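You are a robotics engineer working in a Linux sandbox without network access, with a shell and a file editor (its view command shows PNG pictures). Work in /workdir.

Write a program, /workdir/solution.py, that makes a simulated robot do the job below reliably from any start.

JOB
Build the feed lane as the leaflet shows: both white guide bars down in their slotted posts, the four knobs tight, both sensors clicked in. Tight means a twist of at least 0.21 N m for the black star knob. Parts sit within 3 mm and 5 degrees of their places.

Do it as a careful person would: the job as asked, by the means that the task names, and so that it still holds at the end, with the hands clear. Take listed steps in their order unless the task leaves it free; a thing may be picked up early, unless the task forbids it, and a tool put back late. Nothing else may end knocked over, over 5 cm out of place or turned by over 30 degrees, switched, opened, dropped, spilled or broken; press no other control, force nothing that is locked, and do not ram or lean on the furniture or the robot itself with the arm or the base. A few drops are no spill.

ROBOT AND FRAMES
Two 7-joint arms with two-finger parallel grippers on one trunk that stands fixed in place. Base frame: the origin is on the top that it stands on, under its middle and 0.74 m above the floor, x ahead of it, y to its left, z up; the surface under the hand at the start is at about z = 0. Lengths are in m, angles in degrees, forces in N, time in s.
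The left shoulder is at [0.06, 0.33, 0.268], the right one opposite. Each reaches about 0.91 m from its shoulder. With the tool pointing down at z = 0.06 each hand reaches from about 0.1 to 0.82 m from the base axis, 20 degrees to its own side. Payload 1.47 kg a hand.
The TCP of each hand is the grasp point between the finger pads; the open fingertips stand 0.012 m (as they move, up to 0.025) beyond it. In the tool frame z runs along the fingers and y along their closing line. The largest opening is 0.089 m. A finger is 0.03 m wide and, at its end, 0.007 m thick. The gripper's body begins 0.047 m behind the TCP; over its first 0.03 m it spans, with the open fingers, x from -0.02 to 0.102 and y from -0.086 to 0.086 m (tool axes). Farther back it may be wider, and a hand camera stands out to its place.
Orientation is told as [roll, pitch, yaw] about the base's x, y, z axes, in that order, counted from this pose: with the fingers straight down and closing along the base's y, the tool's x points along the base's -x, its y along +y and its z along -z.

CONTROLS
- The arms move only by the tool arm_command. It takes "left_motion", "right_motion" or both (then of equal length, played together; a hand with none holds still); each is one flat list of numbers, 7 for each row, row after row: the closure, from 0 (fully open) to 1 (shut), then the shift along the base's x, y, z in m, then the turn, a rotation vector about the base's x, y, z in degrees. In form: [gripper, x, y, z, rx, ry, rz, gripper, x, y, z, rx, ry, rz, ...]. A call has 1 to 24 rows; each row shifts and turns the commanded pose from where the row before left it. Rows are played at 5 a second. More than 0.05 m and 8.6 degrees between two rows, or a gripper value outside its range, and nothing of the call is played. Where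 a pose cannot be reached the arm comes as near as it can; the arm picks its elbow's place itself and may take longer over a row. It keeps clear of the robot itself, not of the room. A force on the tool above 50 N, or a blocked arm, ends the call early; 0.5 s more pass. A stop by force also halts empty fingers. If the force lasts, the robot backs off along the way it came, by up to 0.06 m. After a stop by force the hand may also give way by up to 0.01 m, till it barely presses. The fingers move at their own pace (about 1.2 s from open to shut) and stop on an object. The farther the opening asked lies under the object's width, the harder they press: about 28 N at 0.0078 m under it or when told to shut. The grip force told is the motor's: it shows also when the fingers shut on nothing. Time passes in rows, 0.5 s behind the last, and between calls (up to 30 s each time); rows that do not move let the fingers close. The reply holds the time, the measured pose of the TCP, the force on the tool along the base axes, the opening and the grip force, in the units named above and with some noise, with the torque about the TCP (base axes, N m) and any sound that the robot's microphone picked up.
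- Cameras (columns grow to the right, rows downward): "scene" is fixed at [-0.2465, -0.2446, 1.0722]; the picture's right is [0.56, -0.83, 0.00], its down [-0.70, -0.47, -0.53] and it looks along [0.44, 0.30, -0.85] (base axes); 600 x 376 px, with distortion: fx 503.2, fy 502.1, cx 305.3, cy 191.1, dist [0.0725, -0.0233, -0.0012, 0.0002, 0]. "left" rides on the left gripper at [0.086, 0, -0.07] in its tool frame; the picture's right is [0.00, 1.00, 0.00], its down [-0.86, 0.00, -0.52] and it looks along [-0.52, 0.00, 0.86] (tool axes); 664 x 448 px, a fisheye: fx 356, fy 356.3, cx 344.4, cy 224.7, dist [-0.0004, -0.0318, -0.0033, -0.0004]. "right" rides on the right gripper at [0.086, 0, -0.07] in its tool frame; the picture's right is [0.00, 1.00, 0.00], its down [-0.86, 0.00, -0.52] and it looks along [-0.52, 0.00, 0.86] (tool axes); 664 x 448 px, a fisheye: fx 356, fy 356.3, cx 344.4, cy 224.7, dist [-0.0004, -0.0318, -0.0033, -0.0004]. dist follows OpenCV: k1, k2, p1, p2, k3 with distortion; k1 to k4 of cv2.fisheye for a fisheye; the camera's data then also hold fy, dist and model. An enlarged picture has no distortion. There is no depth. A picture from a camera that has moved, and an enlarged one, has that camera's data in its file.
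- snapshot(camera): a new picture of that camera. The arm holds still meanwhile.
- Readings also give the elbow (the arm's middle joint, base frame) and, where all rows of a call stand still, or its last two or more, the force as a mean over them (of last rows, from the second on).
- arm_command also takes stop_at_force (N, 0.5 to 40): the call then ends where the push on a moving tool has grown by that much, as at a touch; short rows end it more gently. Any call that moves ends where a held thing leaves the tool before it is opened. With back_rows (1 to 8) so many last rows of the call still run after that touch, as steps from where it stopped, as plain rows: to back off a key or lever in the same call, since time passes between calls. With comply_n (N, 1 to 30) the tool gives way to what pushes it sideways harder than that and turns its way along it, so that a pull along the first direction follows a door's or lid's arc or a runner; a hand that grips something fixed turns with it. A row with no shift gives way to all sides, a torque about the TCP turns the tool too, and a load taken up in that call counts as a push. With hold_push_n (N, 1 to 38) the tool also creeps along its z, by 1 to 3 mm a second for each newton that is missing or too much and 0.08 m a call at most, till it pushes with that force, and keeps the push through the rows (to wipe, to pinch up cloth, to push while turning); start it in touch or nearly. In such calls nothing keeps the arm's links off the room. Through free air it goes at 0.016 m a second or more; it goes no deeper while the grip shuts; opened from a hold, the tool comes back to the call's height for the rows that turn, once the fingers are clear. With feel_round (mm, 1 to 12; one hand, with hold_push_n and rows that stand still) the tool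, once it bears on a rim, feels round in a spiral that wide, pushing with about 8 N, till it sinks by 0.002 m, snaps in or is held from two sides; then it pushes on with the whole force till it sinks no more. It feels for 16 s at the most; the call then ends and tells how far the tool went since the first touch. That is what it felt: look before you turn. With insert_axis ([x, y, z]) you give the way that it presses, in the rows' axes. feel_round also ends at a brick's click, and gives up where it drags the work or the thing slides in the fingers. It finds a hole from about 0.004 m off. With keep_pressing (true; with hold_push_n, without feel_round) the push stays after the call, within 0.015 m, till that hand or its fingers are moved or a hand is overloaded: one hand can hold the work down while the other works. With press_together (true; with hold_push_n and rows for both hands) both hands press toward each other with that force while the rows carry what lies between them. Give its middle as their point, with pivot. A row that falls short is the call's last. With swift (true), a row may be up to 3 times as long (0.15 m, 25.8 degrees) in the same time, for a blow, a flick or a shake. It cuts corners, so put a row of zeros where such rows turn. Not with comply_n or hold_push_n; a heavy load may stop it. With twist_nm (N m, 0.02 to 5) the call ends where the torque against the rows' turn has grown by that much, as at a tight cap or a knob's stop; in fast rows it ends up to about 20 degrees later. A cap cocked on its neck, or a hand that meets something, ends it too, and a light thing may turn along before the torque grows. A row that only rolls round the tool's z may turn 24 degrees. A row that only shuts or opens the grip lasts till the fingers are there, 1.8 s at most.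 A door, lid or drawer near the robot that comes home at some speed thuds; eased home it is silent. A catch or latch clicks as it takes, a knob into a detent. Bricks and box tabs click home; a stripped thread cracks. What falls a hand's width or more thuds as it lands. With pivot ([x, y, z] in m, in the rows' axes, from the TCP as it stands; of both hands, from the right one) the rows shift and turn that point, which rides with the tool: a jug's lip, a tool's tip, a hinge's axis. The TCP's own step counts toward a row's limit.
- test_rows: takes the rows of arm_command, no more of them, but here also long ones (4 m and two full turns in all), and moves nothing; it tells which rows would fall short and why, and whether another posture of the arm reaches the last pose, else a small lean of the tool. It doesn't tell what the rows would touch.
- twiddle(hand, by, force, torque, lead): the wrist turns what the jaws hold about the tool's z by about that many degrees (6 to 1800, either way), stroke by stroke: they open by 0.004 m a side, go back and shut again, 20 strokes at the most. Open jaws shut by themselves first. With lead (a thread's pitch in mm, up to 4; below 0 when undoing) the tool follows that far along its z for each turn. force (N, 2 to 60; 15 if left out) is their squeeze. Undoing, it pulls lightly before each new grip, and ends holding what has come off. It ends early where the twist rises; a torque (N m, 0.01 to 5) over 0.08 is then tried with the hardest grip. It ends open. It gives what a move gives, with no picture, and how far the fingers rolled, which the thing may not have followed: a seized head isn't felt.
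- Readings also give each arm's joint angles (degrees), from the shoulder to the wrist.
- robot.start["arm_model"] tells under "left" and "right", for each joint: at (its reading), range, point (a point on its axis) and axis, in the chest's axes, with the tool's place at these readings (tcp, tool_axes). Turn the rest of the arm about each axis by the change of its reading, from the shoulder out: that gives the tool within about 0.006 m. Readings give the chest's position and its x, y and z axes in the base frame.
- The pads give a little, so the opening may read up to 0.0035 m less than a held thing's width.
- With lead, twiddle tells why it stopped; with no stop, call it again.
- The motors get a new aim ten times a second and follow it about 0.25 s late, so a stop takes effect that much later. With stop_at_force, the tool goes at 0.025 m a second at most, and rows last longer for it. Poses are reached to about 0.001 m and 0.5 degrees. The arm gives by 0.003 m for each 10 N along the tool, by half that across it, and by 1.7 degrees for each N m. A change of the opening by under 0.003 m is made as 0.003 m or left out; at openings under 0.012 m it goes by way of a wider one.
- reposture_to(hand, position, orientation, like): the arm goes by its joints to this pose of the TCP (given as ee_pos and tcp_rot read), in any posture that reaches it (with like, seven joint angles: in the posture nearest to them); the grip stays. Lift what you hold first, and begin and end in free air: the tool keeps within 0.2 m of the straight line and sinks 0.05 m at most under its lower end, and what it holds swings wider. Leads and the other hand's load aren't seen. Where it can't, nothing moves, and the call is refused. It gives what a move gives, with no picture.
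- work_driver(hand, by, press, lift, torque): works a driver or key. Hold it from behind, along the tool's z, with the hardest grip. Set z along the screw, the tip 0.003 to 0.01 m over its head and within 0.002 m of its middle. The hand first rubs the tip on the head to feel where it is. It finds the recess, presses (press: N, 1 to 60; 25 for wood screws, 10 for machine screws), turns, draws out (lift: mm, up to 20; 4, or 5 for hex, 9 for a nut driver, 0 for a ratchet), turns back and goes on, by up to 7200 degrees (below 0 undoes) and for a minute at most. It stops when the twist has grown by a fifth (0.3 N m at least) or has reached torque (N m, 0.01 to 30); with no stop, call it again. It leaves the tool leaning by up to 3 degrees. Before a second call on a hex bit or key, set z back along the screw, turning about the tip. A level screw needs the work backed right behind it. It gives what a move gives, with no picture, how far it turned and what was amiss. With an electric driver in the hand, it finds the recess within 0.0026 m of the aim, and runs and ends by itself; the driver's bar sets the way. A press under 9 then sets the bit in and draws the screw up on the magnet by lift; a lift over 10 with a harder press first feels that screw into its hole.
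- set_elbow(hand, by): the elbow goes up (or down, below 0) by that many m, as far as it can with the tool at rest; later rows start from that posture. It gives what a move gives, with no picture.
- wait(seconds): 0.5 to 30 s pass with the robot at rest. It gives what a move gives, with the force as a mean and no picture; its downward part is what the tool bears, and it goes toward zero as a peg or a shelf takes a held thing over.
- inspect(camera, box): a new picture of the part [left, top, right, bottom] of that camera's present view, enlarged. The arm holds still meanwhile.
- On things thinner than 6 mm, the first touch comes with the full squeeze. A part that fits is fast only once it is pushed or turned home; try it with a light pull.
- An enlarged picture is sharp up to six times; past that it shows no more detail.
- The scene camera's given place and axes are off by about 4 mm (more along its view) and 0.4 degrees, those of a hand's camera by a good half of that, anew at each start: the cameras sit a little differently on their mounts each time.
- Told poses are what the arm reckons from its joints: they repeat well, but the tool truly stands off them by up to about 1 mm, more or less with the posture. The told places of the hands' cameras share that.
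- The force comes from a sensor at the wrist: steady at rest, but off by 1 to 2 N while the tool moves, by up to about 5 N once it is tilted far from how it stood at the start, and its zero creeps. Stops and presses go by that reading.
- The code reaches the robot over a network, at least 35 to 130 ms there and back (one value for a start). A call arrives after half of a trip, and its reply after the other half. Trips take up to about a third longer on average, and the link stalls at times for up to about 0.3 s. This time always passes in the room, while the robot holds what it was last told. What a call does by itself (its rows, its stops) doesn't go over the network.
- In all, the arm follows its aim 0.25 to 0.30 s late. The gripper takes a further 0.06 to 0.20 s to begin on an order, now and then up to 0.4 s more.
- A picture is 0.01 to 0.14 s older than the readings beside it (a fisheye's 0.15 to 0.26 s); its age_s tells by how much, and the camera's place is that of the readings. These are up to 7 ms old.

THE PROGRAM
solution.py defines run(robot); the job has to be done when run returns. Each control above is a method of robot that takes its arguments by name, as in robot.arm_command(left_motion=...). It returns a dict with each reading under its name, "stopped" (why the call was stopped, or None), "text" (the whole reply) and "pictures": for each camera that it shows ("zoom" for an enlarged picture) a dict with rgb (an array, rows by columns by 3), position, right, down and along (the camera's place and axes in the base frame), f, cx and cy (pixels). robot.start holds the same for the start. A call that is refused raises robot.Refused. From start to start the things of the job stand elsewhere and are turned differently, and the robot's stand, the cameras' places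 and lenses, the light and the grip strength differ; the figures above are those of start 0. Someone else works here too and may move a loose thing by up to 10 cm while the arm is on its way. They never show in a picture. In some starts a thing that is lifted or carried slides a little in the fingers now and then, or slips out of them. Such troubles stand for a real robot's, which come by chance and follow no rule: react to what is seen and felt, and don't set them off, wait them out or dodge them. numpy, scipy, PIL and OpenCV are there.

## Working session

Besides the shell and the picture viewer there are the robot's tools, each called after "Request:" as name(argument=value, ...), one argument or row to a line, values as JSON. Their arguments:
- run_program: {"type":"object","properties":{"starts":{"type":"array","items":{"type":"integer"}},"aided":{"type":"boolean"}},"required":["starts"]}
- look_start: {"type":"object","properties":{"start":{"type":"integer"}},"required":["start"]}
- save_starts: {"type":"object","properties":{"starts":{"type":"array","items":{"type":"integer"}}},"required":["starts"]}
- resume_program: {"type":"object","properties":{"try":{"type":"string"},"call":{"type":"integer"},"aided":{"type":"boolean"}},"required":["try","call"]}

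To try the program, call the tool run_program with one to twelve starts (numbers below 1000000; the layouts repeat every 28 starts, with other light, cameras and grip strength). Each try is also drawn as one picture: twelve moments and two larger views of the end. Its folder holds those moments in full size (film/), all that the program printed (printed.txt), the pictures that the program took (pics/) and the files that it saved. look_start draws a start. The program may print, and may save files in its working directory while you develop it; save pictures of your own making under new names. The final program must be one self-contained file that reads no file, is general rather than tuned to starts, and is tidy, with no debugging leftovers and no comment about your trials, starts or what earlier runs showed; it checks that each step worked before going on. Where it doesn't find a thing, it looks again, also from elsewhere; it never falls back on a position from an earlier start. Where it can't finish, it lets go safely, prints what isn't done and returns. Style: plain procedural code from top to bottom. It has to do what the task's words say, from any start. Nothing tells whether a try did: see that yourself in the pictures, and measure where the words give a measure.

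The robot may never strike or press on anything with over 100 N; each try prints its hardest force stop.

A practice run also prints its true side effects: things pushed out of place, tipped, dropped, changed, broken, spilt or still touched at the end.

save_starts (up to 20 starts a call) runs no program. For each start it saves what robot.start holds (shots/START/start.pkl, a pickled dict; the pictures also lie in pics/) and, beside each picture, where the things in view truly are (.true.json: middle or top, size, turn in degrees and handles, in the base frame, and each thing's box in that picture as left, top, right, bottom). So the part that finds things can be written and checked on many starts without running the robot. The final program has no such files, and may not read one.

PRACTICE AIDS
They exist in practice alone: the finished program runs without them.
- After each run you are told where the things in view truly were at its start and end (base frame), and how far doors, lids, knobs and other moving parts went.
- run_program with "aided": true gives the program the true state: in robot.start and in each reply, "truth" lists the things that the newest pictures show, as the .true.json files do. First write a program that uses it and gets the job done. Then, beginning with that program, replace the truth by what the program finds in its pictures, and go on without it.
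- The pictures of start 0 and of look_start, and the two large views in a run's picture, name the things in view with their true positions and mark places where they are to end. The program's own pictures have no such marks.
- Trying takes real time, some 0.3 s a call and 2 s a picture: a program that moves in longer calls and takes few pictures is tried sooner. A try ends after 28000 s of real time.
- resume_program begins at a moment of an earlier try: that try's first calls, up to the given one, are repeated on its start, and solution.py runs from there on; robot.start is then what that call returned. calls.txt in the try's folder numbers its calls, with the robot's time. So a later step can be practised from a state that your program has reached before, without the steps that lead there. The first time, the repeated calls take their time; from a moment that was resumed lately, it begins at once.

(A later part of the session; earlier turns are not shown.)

```bash
cd /workdir; cat src/f_find.py src/g_parts.py
```

```text
# ------------------------------------------------------------------ finding things

BOX_CORNERS = np.array([(x, y, z) for z in (-1, 1) for x, y in CORNERS])
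TOP_VIEW = 520      # pixels across a picture that is redrawn as seen straight down, 45 degrees to each side


def to_top_view(eye, points):
    rays = np.asarray(points) - eye
    return (rays[..., :2] / np.maximum(-rays[..., 2:], 0.005) + 1) * TOP_VIEW / 2


def paint(mask, pixels, value):
    cv2.fillConvexPoly(mask, cv2.convexHull(np.round(16 * np.clip(pixels, -9999, 9999)).astype(np.int32)), value, shift=4)


def colour_maps(picture):
    """The picture redrawn as seen straight down: where each colour is, judged against the brown
    of the bench, and where the robot leaves the view free."""
    eye = picture.pose[:3, 3]
    slopes = np.arange(TOP_VIEW) * 2 / TOP_VIEW - 1
    ground = eye + eye[2] * np.dstack([*np.meshgrid(slopes, slopes), np.full((TOP_VIEW, TOP_VIEW), -1)])
    pixels = project(picture, ground)
    free = (sample(np.ones(picture.rgb.shape[:2], np.float32), pixels) > 0.99).astype(np.uint8)
    for *middle, radius in picture.spheres:
        if norm(middle - eye) > radius + 0.014 and middle[2] < eye[2] - radius:
            paint(free, to_top_view(eye, middle + 1.1 * radius * BALL), 0)
    for form, T in picture.fingers:
        paint(free, to_top_view(eye, carry(T, BOX_CORNERS * form.half)), 0)
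    free &= ((ground[..., :2] > cell.bench[0] - 0.03) & (ground[..., :2] < cell.bench[1] + 0.02)).all(axis=2)
    red, green, blue = np.log(sample(cv2.GaussianBlur(picture.rgb, (0, 0), 0.6), pixels) + 4).transpose(2, 0, 1)
    tones = np.dstack([red - blue, green - (red + blue) / 2, (red + green + blue) / 3])
    brown = tones[(free > 0) & (np.abs(tones[..., 0] - 0.5) < 0.4) & (np.abs(tones[..., 1]) < 0.15)]
    if len(brown) < 2000:
        return {}, free
    brown = brown[brown[:, 0] > np.percentile(brown[:, 0], 80) - 0.14]
    warm, green, light = (tones - np.median(brown, axis=0)).transpose(2, 0, 1)
    grey = (warm > -0.8) & (warm < -0.15) & (np.abs(green) < 0.2)
    return {"green": (green > 0.3) & (warm < 0.2), "blue": (warm < -0.9) & (green < 0.3), "red": (warm > 0.5) & (green < -0.3),
            "orange": (warm > 0.75) & (green > -0.3), "grey": grey, "dark": grey & (light < 0.3),
            "light": (warm > -0.8) & (np.abs(green) < 0.2) & (light > 0) & (warm < -0.15 + 0.2 * np.maximum(light - 0.4, 0))}, free


BALL = unit(np.vstack([BOX_CORNERS, np.eye(3), -np.eye(3)]).astype(float))


def outline_points(kind, T):
    """Points that span a thing, and points that span the piece of it which is sure to show its colour."""
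    if kind == "sensor":
        cap = [(*p, z) for p in circle(0, 0, 0.0105)[::3] for z in (0.002, 0.027)]
        return carry(T, cap + [(*p, -0.027) for p in circle(0, 0, 0.0105)[::3]]), carry(T, cap)
    if kind == "knob":
        points = carry(T, [(*p, z) for p in circle(0, 0, 0.0155)[::3] for z in (0, 0.011)])
        return points, points
    corners = carry(T, BOX_CORNERS * SHAPES[kind].half)
    corners[:, 2] = np.maximum(corners[:, 2], 0)
    return corners, corners[np.argsort(corners[:, 2])[4:]] if kind in ("post", "bar") else corners


def match_outline(kind, T, eye, evidence, window):
    """Slides a thing's outline, as seen at pose T, over a window of the evidence (1 for its colour,
    -1 for another, 0 for unknown); gives the best score and pose."""
    whole, sure = (to_top_view(eye, p) for p in outline_points(kind, T))
    corner = np.floor(whole.min(axis=0)) - 5
    masks = np.zeros((2, *(np.ceil(whole.max(axis=0)) + 6 - corner).astype(int)[::-1]), np.uint8)
    paint(masks[0], whole - corner, 1)
    paint(masks[1], sure - corner, 1)
    ring = cv2.dilate(masks[0], np.ones((9, 9), np.uint8)) - masks[0]
    template = (masks[1] / max(masks[1].sum(), 1) - ring / ring.sum()).astype(np.float32) / 2
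    size = tuple(int(v) for v in np.array(template.shape[::-1]) + 2 * window)
    patch = cv2.warpAffine(evidence, np.c_[np.eye(2), window - corner], size)
    _, score, _, at = cv2.minMaxLoc(cv2.matchTemplate(patch, template, cv2.TM_CCORR))
    return score, nudged(T, (*((np.array(at) - window) * 2 / TOP_VIEW * (eye[2] - outline_points(kind, T)[1][:, 2].mean())), 0))


def suggestions(picture, kind, things):
    """For each patch of the right colour that no known thing explains: poses worth a closer test."""
    if picture.colours is None:
        picture.colours = colour_maps(picture)
    form, eye, (colours, free) = SHAPES[kind], picture.pose[:3, 3], picture.colours
    if not colours:
        return
    free, bare = free.copy(), free.copy()
    for known, T in things:
        outline = to_top_view(eye, np.maximum(carry(T, BOX_CORNERS * (known.half + 0.002)), (-9, -9, 0)))
        paint(bare, outline, 0)
        if form.colour in ("dark", "grey") or known.colour not in ("dark", "grey"):
            paint(free, outline, 0)
    evidence = np.where(colours[form.colour], free, -1.0 * free).astype(np.float32)
    count, _, boxes, middles = cv2.connectedComponentsWithStats(
        cv2.morphologyEx((evidence > 0).astype(np.uint8), cv2.MORPH_OPEN, np.ones((3, 3), np.uint8)))
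    for box, middle in zip(boxes[1:], middles[1:]):
        found = []
        for rest in form.rests:
            lying = pose(turn=rest)
            lying[2, 3] = np.abs(lying[2, :3]) @ form.half if kind != "plate" else 0
            sure = outline_points(kind, lying)[1]
            spot = eye + (eye[2] - sure[:, 2].mean()) * np.array([*(middle * 2 / TOP_VIEW - 1), -1])
            area = cv2.contourArea(cv2.convexHull(to_top_view(eye, sure - sure.mean(axis=0) + spot).astype(np.float32)))
            if box[4] < 0.3 * area:
                continue
            span, sectors, step = YAW_SEARCH.get(kind, (180, 1, 4))
            window = int(min(max(box[2:4]) / 3 + 6, 60))
            for sector in np.arange(0, span, step).reshape(sectors, -1):
                tries = []
                for yaw in sector:
                    T = flat(yaw=yaw) @ lying
                    T = nudged(T, spot - outline_points(kind, T)[1].mean(axis=0))
                    tries.append(match_outline(kind, T, eye, evidence, window))
                score, T = match_outline(kind, max(tries, key=lambda t: t[0])[1], eye, evidence, 6)
                if kind == "sensor":
                    stem = to_top_view(eye, carry(T, STEM))[None]
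                    score += 0.3 * sample(np.where(colours["grey"] | colours["light"], bare, -0.5 * bare), stem).mean()
                found.append((score, T))
        found = [(score, T) for score, T in found if score > 0.45]
        if found:
            yield found


STEM = np.array([(0, y, z) for y in np.linspace(-0.006, 0.006, 5) for z in np.linspace(-0.025, -0.006, 8)])
YAW_SEARCH = {"post": (360, 4, 10), "sensor": (360, 24, 15), "knob": (60, 1, 60), "block": (180, 1, 6)}


def refit(form, T, pictures, things, spread=(0.003, 0.003, 0.0005, 0.2, 0.2, 3), starts=24, frame=None):
    """The pose near T at which the shape fits the pictures best. The spread of the shifts and turns
    counts along the axes of `frame`; if there is none, along the base's axes through T."""
    frame = pose(T[:3, 3]) if frame is None else frame
    reach = 2.5 * (max(spread[:3]) + np.radians(max(spread[3:])) * min(form.span, 0.05) / 2)
    spread, fits = [*spread, 8][:7 if form.spins and len(form.spins) > 1 else 6], []
    for spin in form.spins or (0,):
        def place(v):
            return frame @ pose(v[:3], v[3:6]) @ inv(frame) @ T @ flat(yaw=spin + v[6:].sum())

        values, support, shares, doubt = fit_edges(form, pictures, place, spread, reach, things, starts)
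        fits.append(SimpleNamespace(pose=place(values), support=support, shares=shares, doubt=doubt))
    fit = max(fits, key=lambda f: f.support)
    if form.spins:
        fit.pose[:3, :3] = Rotation.align_vectors([fit.pose[:3, 2]], [T[:3, 2]])[0].as_matrix() @ T[:3, :3]
    return fit


def aim_camera(hand, point, distance, yaws):
    """Brings the hand's camera to where it sees the point from above; tells whether it could."""
    outward = (point - cell.arms[hand].points[0]) * (1, 1, 0)
    side = np.cross((0, 0, 1), unit(outward)) * (1 if norm(outward) < 0.4 else -1)
    boxes, routes = [(T, half + TRAVEL_ROOM) for T, half in travel_boxes()], []
    for slant, yaw in product((0, 15, 30), yaws):
        T = pose(point, slant * side) @ flat(yaw=yaw) @ DOWN @ pose((0.2 * distance - 0.086, 0, 0.07 - distance))
        route = plan_route(hand, SimpleNamespace(poses=[T], tool=T, gap=finger_gap(hand), boxes=boxes))
        if route:
            middles, radii, owner = body_spheres(hand, route.way[:1], HOUSING)
            body = np.vstack([np.c_[middles[0], radii][owner < 7], other_spheres(hand, movable=True)])
            if not behind_spheres(point + 0.03 * BOX_CORNERS[:4], lens_at(hand, T).pose[:3, 3], body).any():
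                routes.append(route)
                if route.cost < 1:
                    break
    for route in sorted((route for route in routes if route.cost < 5), key=lambda route: route.cost)[:2]:
        try:
            go_to(route, beads(point, route.move.tool[:3, 3], 0.07))
        except Trouble:
            continue
        play(hand, still(hand))
        return True
    return False


def yaws_near(yaw):
    return yaw + np.array([0, 40, -40, 80, -80, 130, -130, 180])


def present_yaw(hand):
    return np.degrees(np.arctan2(*-tcp(hand)[1::-1, 0]))


def hands_by_nearness(point):
    return sorted(HANDS, key=lambda hand: norm(point - cell.arms[hand].points[0]))


def view_from_above(point, distance):
    for hand in hands_by_nearness(point):
        if aim_camera(hand, point, distance, yaws_near(present_yaw(hand))):
            return snapshot(hand)
    return None


def box(low, high):
    return pose(np.add(low, high) / 2), np.subtract(high, low) / 2


def find_plate():
    """Finds the base plate, and from it the bench, the walls and the leaflet's stand."""
    for x, y in ((0.27, 0.0), (0.3, 0.15), (0.3, -0.15), (0.2, 0.0), (0.35, 0.3), (0.35, -0.3)):
        picture = view_from_above(np.array([x, y, 0]), 0.5)
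        for found in suggestions(picture, "plate", []) if picture else ():
            fit = refit(PLATE, max(found, key=lambda f: f[0])[1], [picture], [], (0.004, 0.004, 0.002, 0.3, 0.3, 2), 60)
            if fit.support > 0.25:
                set_plate(fit.pose)
                return
    raise Trouble("the base plate was not found")


def set_plate(T):
    x, y = T[:2, 3]
    cell.plate = flat(x, y, 0, np.degrees(np.arctan(T[1, 0] / T[0, 0])))
    cell.bench = np.array([(x - 0.37, y - 0.65), (x + 0.43, y + 0.65)])
    cell.wall_x, cell.wall_y = x + 0.445, y - 0.695
    cell.leaflet = pose((x + 0.227, y, 0), (0, 29.5, 0)) @ pose((0.07, 0, 0.158))
    cell.fixed = [(cell.leaflet, LEAFLET.half), (raised(cell.plate, PLATE_TOP / 2), PLATE.half * (1, 1, 0.5))]
    cell.fixed += [(cell.plate @ pose((*c, STUD_TOP / 2)), np.array([0.004, 0.004, STUD_TOP / 2])) for c in STUDS]


def solve_mount(pictures):
    """How the camera truly sits on its mount, and where the plate is, from pictures of the plate
    that were taken with the hand turned different ways."""
    def expected(values, picture):
        return picture.pose @ inv(pose(values[:3], values[3:6])) @ inv(picture.pose) @ \
            nudged(cell.plate, (*values[6:8], 0), (0, 0, values[8]))

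    def misfit(values):
        errors = [values[:3] / 0.003, values[3:6] / 0.25]
        for picture, T in fits:
            below, E = picture.pose[:3, 3] * (1, 1, 0), expected(values, picture)
            errors += [(carry(E @ inv(T), below) - below) / 0.0003, turn_between(T, E) / 0.06]
        return np.concatenate(errors)

    values = np.zeros(9)
    for spread, tries in ((0.003, 80), (0.001, 30)):
        fits = [refit(PLATE, expected(values, p), [p], [], [spread] * 3 + [100 * spread] * 3, tries) for p in pictures]
        fits = [(p, fit.pose) for p, fit in zip(pictures, fits) if fit.support > max(0.4, 0.8 * max(f.support for f in fits))]
        values = least_squares(misfit, values, loss="soft_l1", x_scale=[0.001] * 3 + [0.1] * 3 + [0.001, 0.001, 0.1]).x
    return pose(values[:3], values[3:6]), nudged(cell.plate, (*values[6:8], 0), (0, 0, values[8])), len(fits)


# ------------------------------------------------------------------ keeping track of the parts

COUNTS = {"bar": 2, "strip": 2, "bridge": 2, "block": 1, "holder": 1, "post": 4, "sensor": 2, "knob": 4}
# The least colour score and edge support at which a thing counts as seen.
BELIEF = {"bar": (0.55, 0.55), "strip": (0.6, 0.55), "bridge": (0.5, 0.5), "block": (0.5, 0.45),
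          "holder": (0.6, 0.46), "post": (0.5, 0.38), "sensor": (0.65, 0.1), "knob": (0.72, 0.25)}
LAYER = 0.16        # nothing on the bench but the leaflet is higher


def held_by(part):
    return next((hand for hand in HANDS if cell.held[hand] is part), None)


def place_of(part):
    return tcp(held_by(part)) @ part.grip if held_by(part) else part.pose


def known_things(*without):
    return [(PLATE, cell.plate), (LEAFLET, cell.leaflet)] + \
        [(SHAPES[part.kind], place_of(part)) for part in cell.parts if not any(part is w for w in without)]


def obstacles(without=None):
    return cell.fixed + [(part.pose, SHAPES[part.kind].half) for part in cell.parts
                         if part is not without and not held_by(part)]


def travel_boxes():
    return [cell.fixed[0], box((-0.3, -2, 0), (1, 2, LAYER))]


def corners_of(kind, T):
    return carry(T, BOX_CORNERS * SHAPES[kind].half)


def filling(kind):
    """Spheres that fill a thing, in its own frame."""
    half = SHAPES[kind].half
    radius = half.min()
    steps = [np.linspace(radius - h, h - radius, int(np.ceil((h - radius) / radius)) + 1) for h in half]
    points = np.stack(np.meshgrid(*steps), axis=-1).reshape(-1, 3)
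    return np.c_[points, np.full(len(points), radius)]


def load_spheres(kind, grip):
    spheres = filling(kind)
    return np.c_[carry(grip, spheres[:, :3]), spheres[:, 3]]


def present_gripper(hand):
    part = cell.held[hand]
    return hand_spheres(finger_gap(hand), load_spheres(part.kind, part.grip) if part else None)


def room_for(kind, T, boxes):
    """The gap between a thing at pose T and the nearest of the boxes."""
    spheres = filling(kind)
    return (box_gaps(carry(T, spheres[:, :3]), boxes) - spheres[:, 3]).min()


def loose(kind=None):
    return [part for part in cell.parts if part.seat is None and not held_by(part) and kind in (None, part.kind)]


def forget(part):
    """Drops a part from what is known; the next search begins where it was."""
    cell.lost_at = place_of(part)[:2, 3] - cell.plate[:2, 3]
    cell.parts = [p for p in cell.parts if p is not part]
    cell.held = {hand: None if held is part else held for hand, held in cell.held.items()}


def rest_spread(kind, slack):
    """How far a resting thing's pose may be from the expected one."""
    return slack, slack, 0.0005, 0.2, 0.2, 1 + 30 * slack / SHAPES[kind].span


def candidates(picture, kind, closer=None):
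    """The things of one kind that the picture shows and that are not known yet."""
    form, things = SHAPES[kind], known_things()
    slack = 0.002 + 0.003 * picture.pose[2, 3]
    for found in suggestions(picture, kind, things):
        best, fits = max(score for score, _ in found), []
        for score, T in found:
            if score > max(best - 0.3 if kind == "sensor" else best - 0.2, BELIEF[kind][0]):
                fit = refit(form, seated_in_holder(kind, T, picture), [closer or picture], things, rest_spread(kind, slack), 12)
                fit.score = score
                boxes = [(p.pose, SHAPES[p.kind].half) for p in loose() if (kind, p.kind) != ("sensor", "holder")]
                if fit.support > BELIEF[kind][1] and max(fit.doubt[:2]) < 0.0012 and \
                        room_for(kind, fit.pose, boxes + cell.fixed) > -0.004:
                    fits.append(fit)
        if fits:
            yield max(fits, key=lambda fit: fit.support + 0.5 * fit.score)


def seated_in_holder(kind, T, picture):
    """A sensor that stands in the holder is higher than on the bench, so nearer to the camera."""
    for holder in loose("holder") if kind == "sensor" and T[2, 2] > 0.9 else ():
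        if room_for(kind, T, [(holder.pose, SHAPES["holder"].half)]) < -0.013:
            toward = picture.pose[:3, 3] - carry(T, (0, 0, 0.02))
            return nudged(T, toward / toward[2] * 0.005)
    return T


def notice(picture):
    """Adds the things that are new in the picture."""
    for kind in COUNTS:
        for fit in candidates(picture, kind):
            log("new", kind, fit.pose[:3, 3], fit.score, fit.support)  # dbg
            cell.parts.append(SimpleNamespace(kind=kind, pose=fit.pose, seat=None, fast=False, sure=kind != "sensor"))


def make_sure(part):
    """Looks straight down on a sensor, whose way of lying a far view does not tell."""
    cap = carry(part.pose, (0, 0, 0.012))
    picture = view_from_above(cap, 0.3)
    forget(part)
    if picture:
        closer = enlargement(picture.hand, cap + 0.05 * BOX_CORNERS[:4] * (1, 1, 0))
        for fit in candidates(picture, part.kind, closer):
            if norm(carry(fit.pose, (0, 0, 0.012)) - cap) < 0.05:
                log("sure", fit.pose[:3, 3], fit.pose[:3, 2], fit.score, fit.support)  # dbg
                cell.parts.append(SimpleNamespace(kind=part.kind, pose=fit.pose, seat=None, fast=False, sure=True))
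        notice(picture)


def missing():
    return [kind for kind, count in COUNTS.items() if sum(part.kind == kind for part in cell.parts) < count]


def survey(wanted, everywhere=True):
    """Looks where a thing was lost, then over the whole bench, then again from other places,
    until all things of the wanted kinds are known."""
    first = [(0.18, 0.15), (0.25, 0.42), (0.05, 0.42), (-0.12, 0.42), (-0.12, 0.15),
             (-0.12, -0.15), (0.18, -0.15), (0.25, -0.42), (0.05, -0.42), (-0.12, -0.42)]
    further = [(x, side * y) for side in (1, -1) for y in (0.0, 0.28, 0.55) for x in (0.3, 0.12, -0.03, -0.2)]
    views = [] if cell.lost_at is None else [(*cell.lost_at, 0.4)] + [(*(cell.lost_at + 0.08 * c), 0.34) for c in CORNERS]
    views += [(*p, 0.48) for p in first if everywhere] + [(*p, 0.34) for p in further if everywhere]
    for view in views + [None]:
        for part in loose():
            if not part.sure and part.kind in wanted and not (view and set(missing()) & set(wanted)):
                make_sure(part)
        if not view or not set(missing()) & set(wanted):
            break
        picture = view_from_above(carry(cell.plate, (*view[:2], 0)), view[2])
        if picture:
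            keep([picture], "survey", "plate", cell.plate)  # dbg
            notice(picture)
    cell.lost_at = None


def calibrate():
    """Finds how each hand's camera sits on its mount by looking at the plate from several sides."""
    for hand, side in zip(HANDS, (1, -1)):
        pictures = []
        for y, yaw in ((0.13, -70), (0.13, 70), (0.0, 0), (-0.13, 0)):
            point = carry(cell.plate, (0, side * y, PLATE_TOP))
            if aim_camera(hand, point, 0.33, yaws_near(yaw)[:5]):
                around = np.vstack([BOX_CORNERS[:4] * (0.085, 0.08, 0), BOX_CORNERS[4:] * (0.055, 0.04, 0.13)])
                pictures.append(enlargement(hand, point + around))
        cell.mount[hand], plate, used = solve_mount(pictures)
        log("mount", hand, cell.mount[hand][:3, 3] * 1000, plate[:3, 3], used)  # dbg
        if used < 2:
            raise Trouble(f"the {hand} camera could not be calibrated")
        set_plate(plate)
```

```bash
cd /workdir; cat src/h_plan.py
```

```text
# ------------------------------------------------------------------ planning grasps

ORDER = ("strip", "block", "post", "bar", "bridge", "knob", "sensor")
CLEAR_HEIGHT = LAYER + 0.03
# For each kind: the turns about its z at which the fingers close on it, its width there,
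# and where the fingertips go (along the tool's x, and up) when they come from above.
GRIPS = {"strip": ((0, 180), 0.018, (0.04, -0.002)), "block": ((90, 270), 0.0216, (0, 0.013)),
         "post": ((0, 180), 0.034, (0, 0.022)), "bar": ((0, 180), 0.0216, (0, 0.013)),
         "bridge": ((90, 270), 0.044, (0, -0.004)), "knob": (range(0, 360, 30), 0.03, (0, -0.004)),
         "sensor": (range(0, 360, 30), 0.021, (0, 0.005))}
SYMMETRIES = {"post": (0,), "knob": range(0, 360, 30), "sensor": range(0, 360, 30)}


def seats(kind):
    """Where the parts of a kind belong, in the plate's frame."""
    middle = POCKET_FLOOR + SHAPES[kind].half[2]
    post_top = POCKET_FLOOR + 2 * SHAPES["post"].half[2]
    bridge_top = post_top + 2 * SHAPES["bridge"].half[2]
    return {"strip": [flat(x, 0, middle, 90) for x in (-0.02, 0.02)],
            "block": [flat(0, -0.165, middle, 90)],
            "post": [flat(x, y, middle, -90 * np.sign(y)) for x, y in CORNERS * (0.052, 0.159)],
            "bar": [flat(x, 0, PLATE_TOP + SHAPES["bar"].half[2], 90) for x in (0.052, -0.052)],
            "bridge": [flat(0, y, (post_top + bridge_top) / 2, 90) for y in (-0.166, 0.166)],
            "knob": [flat(x, y, bridge_top + SHAPES["knob"].half[2]) for x, y in STUDS],
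            "sensor": [flat(0, y, bridge_top + 0.003) for y in (-0.166, 0.166)]}[kind]


def tilted_tool(tips, tilt, width):
    """The tool with its fingertips at a point, closing along y and tilted about that line."""
    return pose(tips, (0, tilt, 0)) @ DOWN @ pose((0, 0, -tip_reach(width)))


def seat_grasps(kind):
    """Ways to hold a part while it is fitted, as poses of the tool in the part's frame."""
    turns, width, (along, height) = GRIPS[kind]
    found = []
    for tilt in {"knob": (0,), "sensor": (0, 45, -45, 55, -55)}.get(kind, (0, 15, -15)):
        if kind == "sensor":        # the pads stay off the flange
            tips = (0, 0, height - 0.001 * bool(tilt) + 0.0077 * abs(np.tan(np.radians(tilt))))
        else:                       # the pads' lower corner stays at one height
            tips = (-along, 0, height + 0.0135 * abs(np.sin(np.radians(tilt))))
        found += [SimpleNamespace(tool=flat(yaw=turn) @ tilted_tool(tips, tilt, width), width=width, cost=0) for turn in turns]
    return found


def bench_grasps(part):
    """Ways to hold a thing, however it rests, for moving it about the bench."""
    half, found = SHAPES[part.kind].half, []
    round_about_z = SHAPES[part.kind].spins and abs(part.pose[2, 2]) > 0.9
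    for T in [part.pose @ flat(yaw=turn) for turn in (range(0, 180, 30) if round_about_z else (0,))]:
        top = T[2, 3] + np.abs(T[2, :3]) @ half
        for axis in (1,) if round_about_z else range(3):
            width = 2 * half[axis]
            if width > 0.07 or abs(T[2, axis]) > 0.3 or (part.kind, axis) == ("post", 0) and abs(T[2, 2]) > 0.9:
                continue
            heading = np.degrees(np.arctan2(T[1, axis], T[0, axis]))
            for turn, tilt, aside in product((90, -90), range(-60, 61, 15), (0, 0.007, -0.007)):
                lean = np.sin(np.radians(tilt))
                tips = (aside - 0.008 * lean, 0, max(top - 0.03, 0.0025) + 0.0135 * abs(lean))
                tool = inv(part.pose) @ flat(*T[:2, 3], 0, heading + turn) @ tilted_tool(tips, tilt, width)
                if (box_gaps(carry(tool, HOUSING[:, :3]), [(pose(), half)]) - HOUSING[:, 3]).min() > 0.004:
                    found.append(SimpleNamespace(tool=tool, width=width, cost=100 * abs(aside) + 20 * width))
    return found


def slant_of(T):
    return np.degrees(np.arccos(np.clip(-T[2, 2], -1, 1)))


def backed(T, distance):
    return T @ pose((0, 0, -distance))


def cleared(T, spheres):
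    """T raised until the spheres, given in its frame, are over everything on the bench."""
    return raised(T, max(CLEAR_HEIGHT - (carry(T, spheres[:, :3])[:, 2] - spheres[:, 3]).min(), 0.002))


def hand_room(poses, gripper, boxes):
    """The least gap that the hand keeps on its way through the poses; it may skim the bench."""
    steps = [poses[0]] + [T for A, B in zip(poses, poses[1:]) for T in between(A, B, 0.012, 5)]
    middles, radii = np.array([carry(T, gripper[:, :3]) for T in steps]), gripper[:, 3]
    columns = np.vstack([cell.mast - MAST_LEEWAY] + [arm.spheres[arm.links == 0] for arm in cell.arms.values()])
    return min((box_gaps(middles, boxes) - radii).min(), 10 * (middles[..., 2] - radii).min(),
               sphere_gap(middles, radii, columns[:, :3], columns[:, 3]).min() - SELF_ROOM)


def setbacks(hand, move):
    """How often this move has gone wrong before."""
    differences = [apart(T, move.tool) for failed, T in cell.setbacks if failed == hand]
    return sum(distance < 0.03 and angle < 20 for distance, angle in differences)


def strain(hand, move):
    """Grows as a move comes too near to the shoulder or to the end of the arm's reach, and with each setback."""
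    distances = wrist_reach(hand, move)
    return np.inf if distances.max() > 0.72 else \
        30 * max(distances.max() - 0.6, 0.25 - distances.min(), 0) + distances.mean() + 4 * setbacks(hand, move)


def near_boxes(part, T):
    return [(B, half) for B, half in obstacles(part) if box_gaps(T[None, :3, 3], [(B, half + (0, 0, 1))])[0] < 0.4]


def lookout(start, points):
    """The nearest pose, level with `start`, from which the hand's camera has the points in view."""
    poses = [nudged(start, unit(start[:3, 0] * (1, 1, 0)) * shift) for shift in np.arange(0, 0.11, 0.015)]
    return next((T for T in poses if project(lens_at(HANDS[0], T), points)[:, 1].min() > 20), poses[-1])


def pick_move(part, grasp, T):
    """How the hand looks at a part at pose T, comes to it and leaves with it; None if it has no room."""
    tool = T @ grasp.tool
    if slant_of(tool) > 62:
        return None
    load, boxes = load_spheres(part.kind, inv(grasp.tool)), near_boxes(part, tool)
    if hand_room([tool], hand_spheres(grasp.width + 0.008), boxes) < 0.0015:
        return None
    for spare, back in product((0.018, 0.012, 0.008), (0.04, 0.11)):
        gripper, out = hand_spheres(grasp.width + spare), backed(tool, back)
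        start, loaded = cleared(out, gripper), np.vstack([gripper, load])
        room = hand_room([start, out, tool], gripper, boxes)
        if room < (0.0015 if spare < 0.01 else 0.004):
            continue
        lifts = [raised(tool, 0.01), cleared(tool, loaded)]
        if slant_of(tool) > 5 and hand_room(lifts, loaded, boxes) < 0.001:
            lifts = [lifts[0], raised(out, 0.01), cleared(out, loaded)]
            if hand_room(lifts, load, boxes) < 0.001:
                continue
        return SimpleNamespace(poses=[lookout(start, corners_of(part.kind, T)), start, out, tool, *lifts], tool=tool,
                               gap=grasp.width + spare, grasp=grasp, boxes=boxes, routes={},
                               cost=grasp.cost + slant_cost(tool) - 200 * min(room, 0.012) - 50 * spare)
    return None


def place_move(part, grasp, T):
    """How the hand sets a part down at pose T and leaves it; None if it has no room."""
    tool = T @ grasp.tool
    if slant_of(tool) > 62:
        return None
    gripper, boxes = hand_spheres(grasp.width + 0.008), near_boxes(part, tool)
    start = cleared(tool, np.vstack([gripper, load_spheres(part.kind, inv(grasp.tool))]))
    poses = [start, tool, backed(tool, 0.04), cleared(backed(tool, 0.04), gripper)]
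    room = hand_room(poses, gripper, boxes)
    return None if room < 0.001 else SimpleNamespace(poses=poses, tool=tool, gap=grasp.width + 0.008, goal=T, boxes=boxes,
                                                     routes={}, cost=slant_cost(tool) - 100 * min(room, 0.012))


def slant_cost(tool):
    return slant_of(tool) / 15 + (slant_of(tool) / 30) ** 2


def route_of(hand, move, near=None):
    if hand not in move.routes:
        move.routes[hand] = plan_route(hand, move, near)
    return move.routes[hand]


def easiest(options, tries=30):
    """The routes of the option (cost, hand, moves) that is cheapest with the arm's postures counted in, or None."""
    best, least = None, np.inf
    for cost, hand, moves in sorted(options, key=lambda option: option[0]):
        if cost >= least - 0.5 or not tries:
            break
        if all(move.routes.get(hand, True) for move in moves):
            tries -= 1
            routes = [route_of(hand, moves[0])]
            routes += [route_of(hand, move, routes[0].way[-1]) for move in moves[1:] if routes[0]]
            if all(routes) and cost + sum(route.cost for route in routes) < least:
                best, least = routes, cost + sum(route.cost for route in routes)
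    return best


def picks_of(part, grasps, T):
    """The hands and moves that can take a part from pose T, the easiest first."""
    moves = [move for move in (pick_move(part, grasp, T) for grasp in grasps) if move]
    options = [(move.cost + strain(hand, move), hand, move) for move in moves for hand in HANDS if setbacks(hand, move) < 2]
    return sorted((option for option in options if np.isfinite(option[0])), key=lambda option: option[0])


def turned_copies(kind, T):
    return [T @ flat(yaw=turn) for turn in SYMMETRIES.get(kind, (0, 180))]


def plan_transfer(part, picks, goals, tries=30):
    """The easiest of the picks after which the same hand can set the part down at one of the goals."""
    options = []
    for cost, hand, pick in picks:
        for place in filter(None, (place_move(part, pick.grasp, goal) for goal in goals)):
            turn = apart(pick.tool, place.tool)[1]
            options.append((cost + place.cost + strain(hand, place) + turn / 200, hand, (pick, place)))
    routes = easiest(options, tries)
    return routes and SimpleNamespace(route=routes[0], goals=goals, cost=sum(route.cost for route in routes))


def plan_fitting(part, T, seat, tries=30):
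    return plan_transfer(part, picks_of(part, seat_grasps(part.kind), T), turned_copies(part.kind, seat), tries)


def free_spots(part, target):
    """Places on free bench, those between the arms and toward the target first."""
    xs, ys = np.arange(0.13, cell.wall_x - 0.14, 0.015), cell.plate[1, 3] + np.arange(-0.54, 0.55, 0.015)
    points = np.stack(np.meshgrid(xs, ys, [0.005]), axis=-1).reshape(-1, 3)
    room = box_gaps(points, obstacles(part)) - np.sort(SHAPES[part.kind].half)[1 - (part.kind == "bar")]
    columns = np.array([(0.03, 0, 0)] + [arm.points[0] * (1, 1, 0) for arm in cell.arms.values()])
    crowding = np.maximum(0.2 - norm(points[:, None] - columns, axis=2).min(axis=1), 0)
    cost = np.abs(points[:, 1] - target[1] / 3) + 0.3 * np.abs(points[:, 0] - 0.3) + 2 * crowding - 5 * np.minimum(room, 0.07)
    chosen = []
    for k in np.argsort(cost):
        if room[k] > 0.02 and all(norm(points[k, :2] - c) > 0.08 for c in chosen):
            chosen.append(points[k, :2])
    return chosen[:10]


def resting_poses(part, spot):
    """Poses at a spot on the bench: upright, and as the part rests now if that is otherwise."""
    half, up = SHAPES[part.kind].half, np.argmax(np.abs(part.pose[2, :3]))
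    level = Rotation.align_vectors([np.sign(part.pose[2, up]) * np.array([0, 0, 1])], [part.pose[:3, up]])[0]
    rests = [flat(z=half[2])]
    if part.pose[2, 2] < 0.9:
        rests.append(nudged(part.pose, (0, 0, half[up]) - part.pose[:3, 3], level.as_rotvec(degrees=True)))
    poses = [flat(*spot, 0, yaw) @ rest for rest in rests for yaw in (0, 90, 180, 270, 45, 135, 225, 315)]
    return [T for T in poses if room_for(part.kind, T, obstacles(part)) > 0.018]


def reachable_picks(part, T, most=3):
    """A few different picks that can be made of a part that rests, as it does now, at pose T."""
    picks, counts = [], {}
    for option in picks_of(part, seat_grasps(part.kind) + bench_grasps(part), T)[:120]:
        _, hand, move = option
        sort = hand, T[2, 2] < 0.9 and move.grasp.tool[2, 2] < -0.4
        if counts.get(sort, 0) < most and route_of(hand, move):
            counts[sort] = counts.get(sort, 0) + 1
            picks.append(option)
    return picks


def at_its_turn(planner, part, *arguments):
    """Plans for the time when all the kinds that come before this part are fitted."""
    parts, earlier = cell.parts, ORDER[:ORDER.index(part.kind)]
    cell.parts = [p for p in parts if p.kind not in earlier] + \
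        [SimpleNamespace(kind=kind, pose=cell.plate @ T, seat=n) for kind in earlier for n, T in enumerate(seats(kind))]
    plan = planner(part, *arguments)
    cell.parts = parts
    return plan


def plan_relay(part, seat):
    """A transfer to a place on the bench from which the part can go to its seat; an easy one if there is any."""
    picks, plans = reachable_picks(part, part.pose), []
    for spot in free_spots(part, seat[:3, 3]) if picks else ():
        for T in resting_poses(part, spot):
            plan = plan_transfer(part, picks, [T], 6)
            onward = plan and at_its_turn(plan_fitting, part, T, seat, 4)
            if onward:
                plans.append((plan.cost + onward.cost + (T[2, 2] < 0.9), plan))
                if plans[-1][0] < 1 + len(plans):
                    return min(plans, key=lambda option: option[0])[1]
    return min(plans, key=lambda option: option[0])[1] if plans else None


def plan_drag(part):
    """A route to press on a low part with the shut fingers and slide it to where it can be taken, or None."""
    top, boxes, gripper = corners_of(part.kind, part.pose)[:, 2].max(), near_boxes(part, part.pose), hand_spheres(0)
    here, shifts = room_for(part.kind, part.pose, boxes), []
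    for length, heading in product((0.02, 0.035, 0.06, 0.09), range(0, 360, 15)) if top < 0.035 else ():
        shift = length * flat(yaw=heading)[:3, 0]
        rooms = [room_for(part.kind, nudged(part.pose, k * shift), boxes) for k in np.linspace(0.1, 1, 10)]
        rolls = part.kind == "strip" and abs(shift @ part.pose[:3, 0]) < 0.84 * length
        if min(rooms) > min(here, 0.004) - 0.0005 and not rolls:
            shifts.append((0.2 * length - min(rooms[-1], 0.04), shift))
    for _, shift in sorted(shifts, key=lambda option: option[0])[:25]:
        if not at_its_turn(reachable_picks, part, nudged(part.pose, shift), 1):
            continue
        options = []
        for tilt, yaw in product((0, 20, -20, 40, -40), range(0, 360, 30)):
            corner = 0.0135 * np.sign(tilt) * pose(turn=(0, tilt, 0))[:3, 0]
            tool = flat(*part.pose[:2, 3], top, yaw) @ tilted_tool(-corner, tilt, 0)
            start = cleared(tool, gripper)
            poses = [lookout(start, corners_of(part.kind, part.pose)), start, tool, nudged(tool, shift), nudged(start, shift)]
            if hand_room(poses, gripper, boxes) > 0.003:
                move = SimpleNamespace(poses=poses, tool=tool, gap=0, boxes=boxes, routes={}, shift=shift)
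                options += [(slant_cost(tool) + strain(hand, move), hand, (move,)) for hand in HANDS]
        routes = easiest(options, 60)
        if routes:
            return routes[0]
    return None


def plan_reach(part, height, gap):
    """A route that takes the fingertips straight down on a fitted part, to a height over its middle."""
    options = []
    for yaw in range(0, 360, 30):
        tool = part.pose @ flat(yaw=yaw) @ tilted_tool((0, 0, height), 0, gap)
        poses, boxes = [cleared(tool, hand_spheres(gap)), tool], near_boxes(part, tool)
        move = SimpleNamespace(poses=poses, tool=tool, gap=gap, boxes=boxes, routes={})
        options += [(strain(hand, move) + apart(tcp(hand), tool)[0] + apart(tcp(hand), tool)[1] / 200, hand, (move,))
                    for hand in HANDS]
    routes = easiest(options)
    if not routes:
        raise Trouble(f"the {part.kind} cannot be reached on its seat")
    return routes[0]
```

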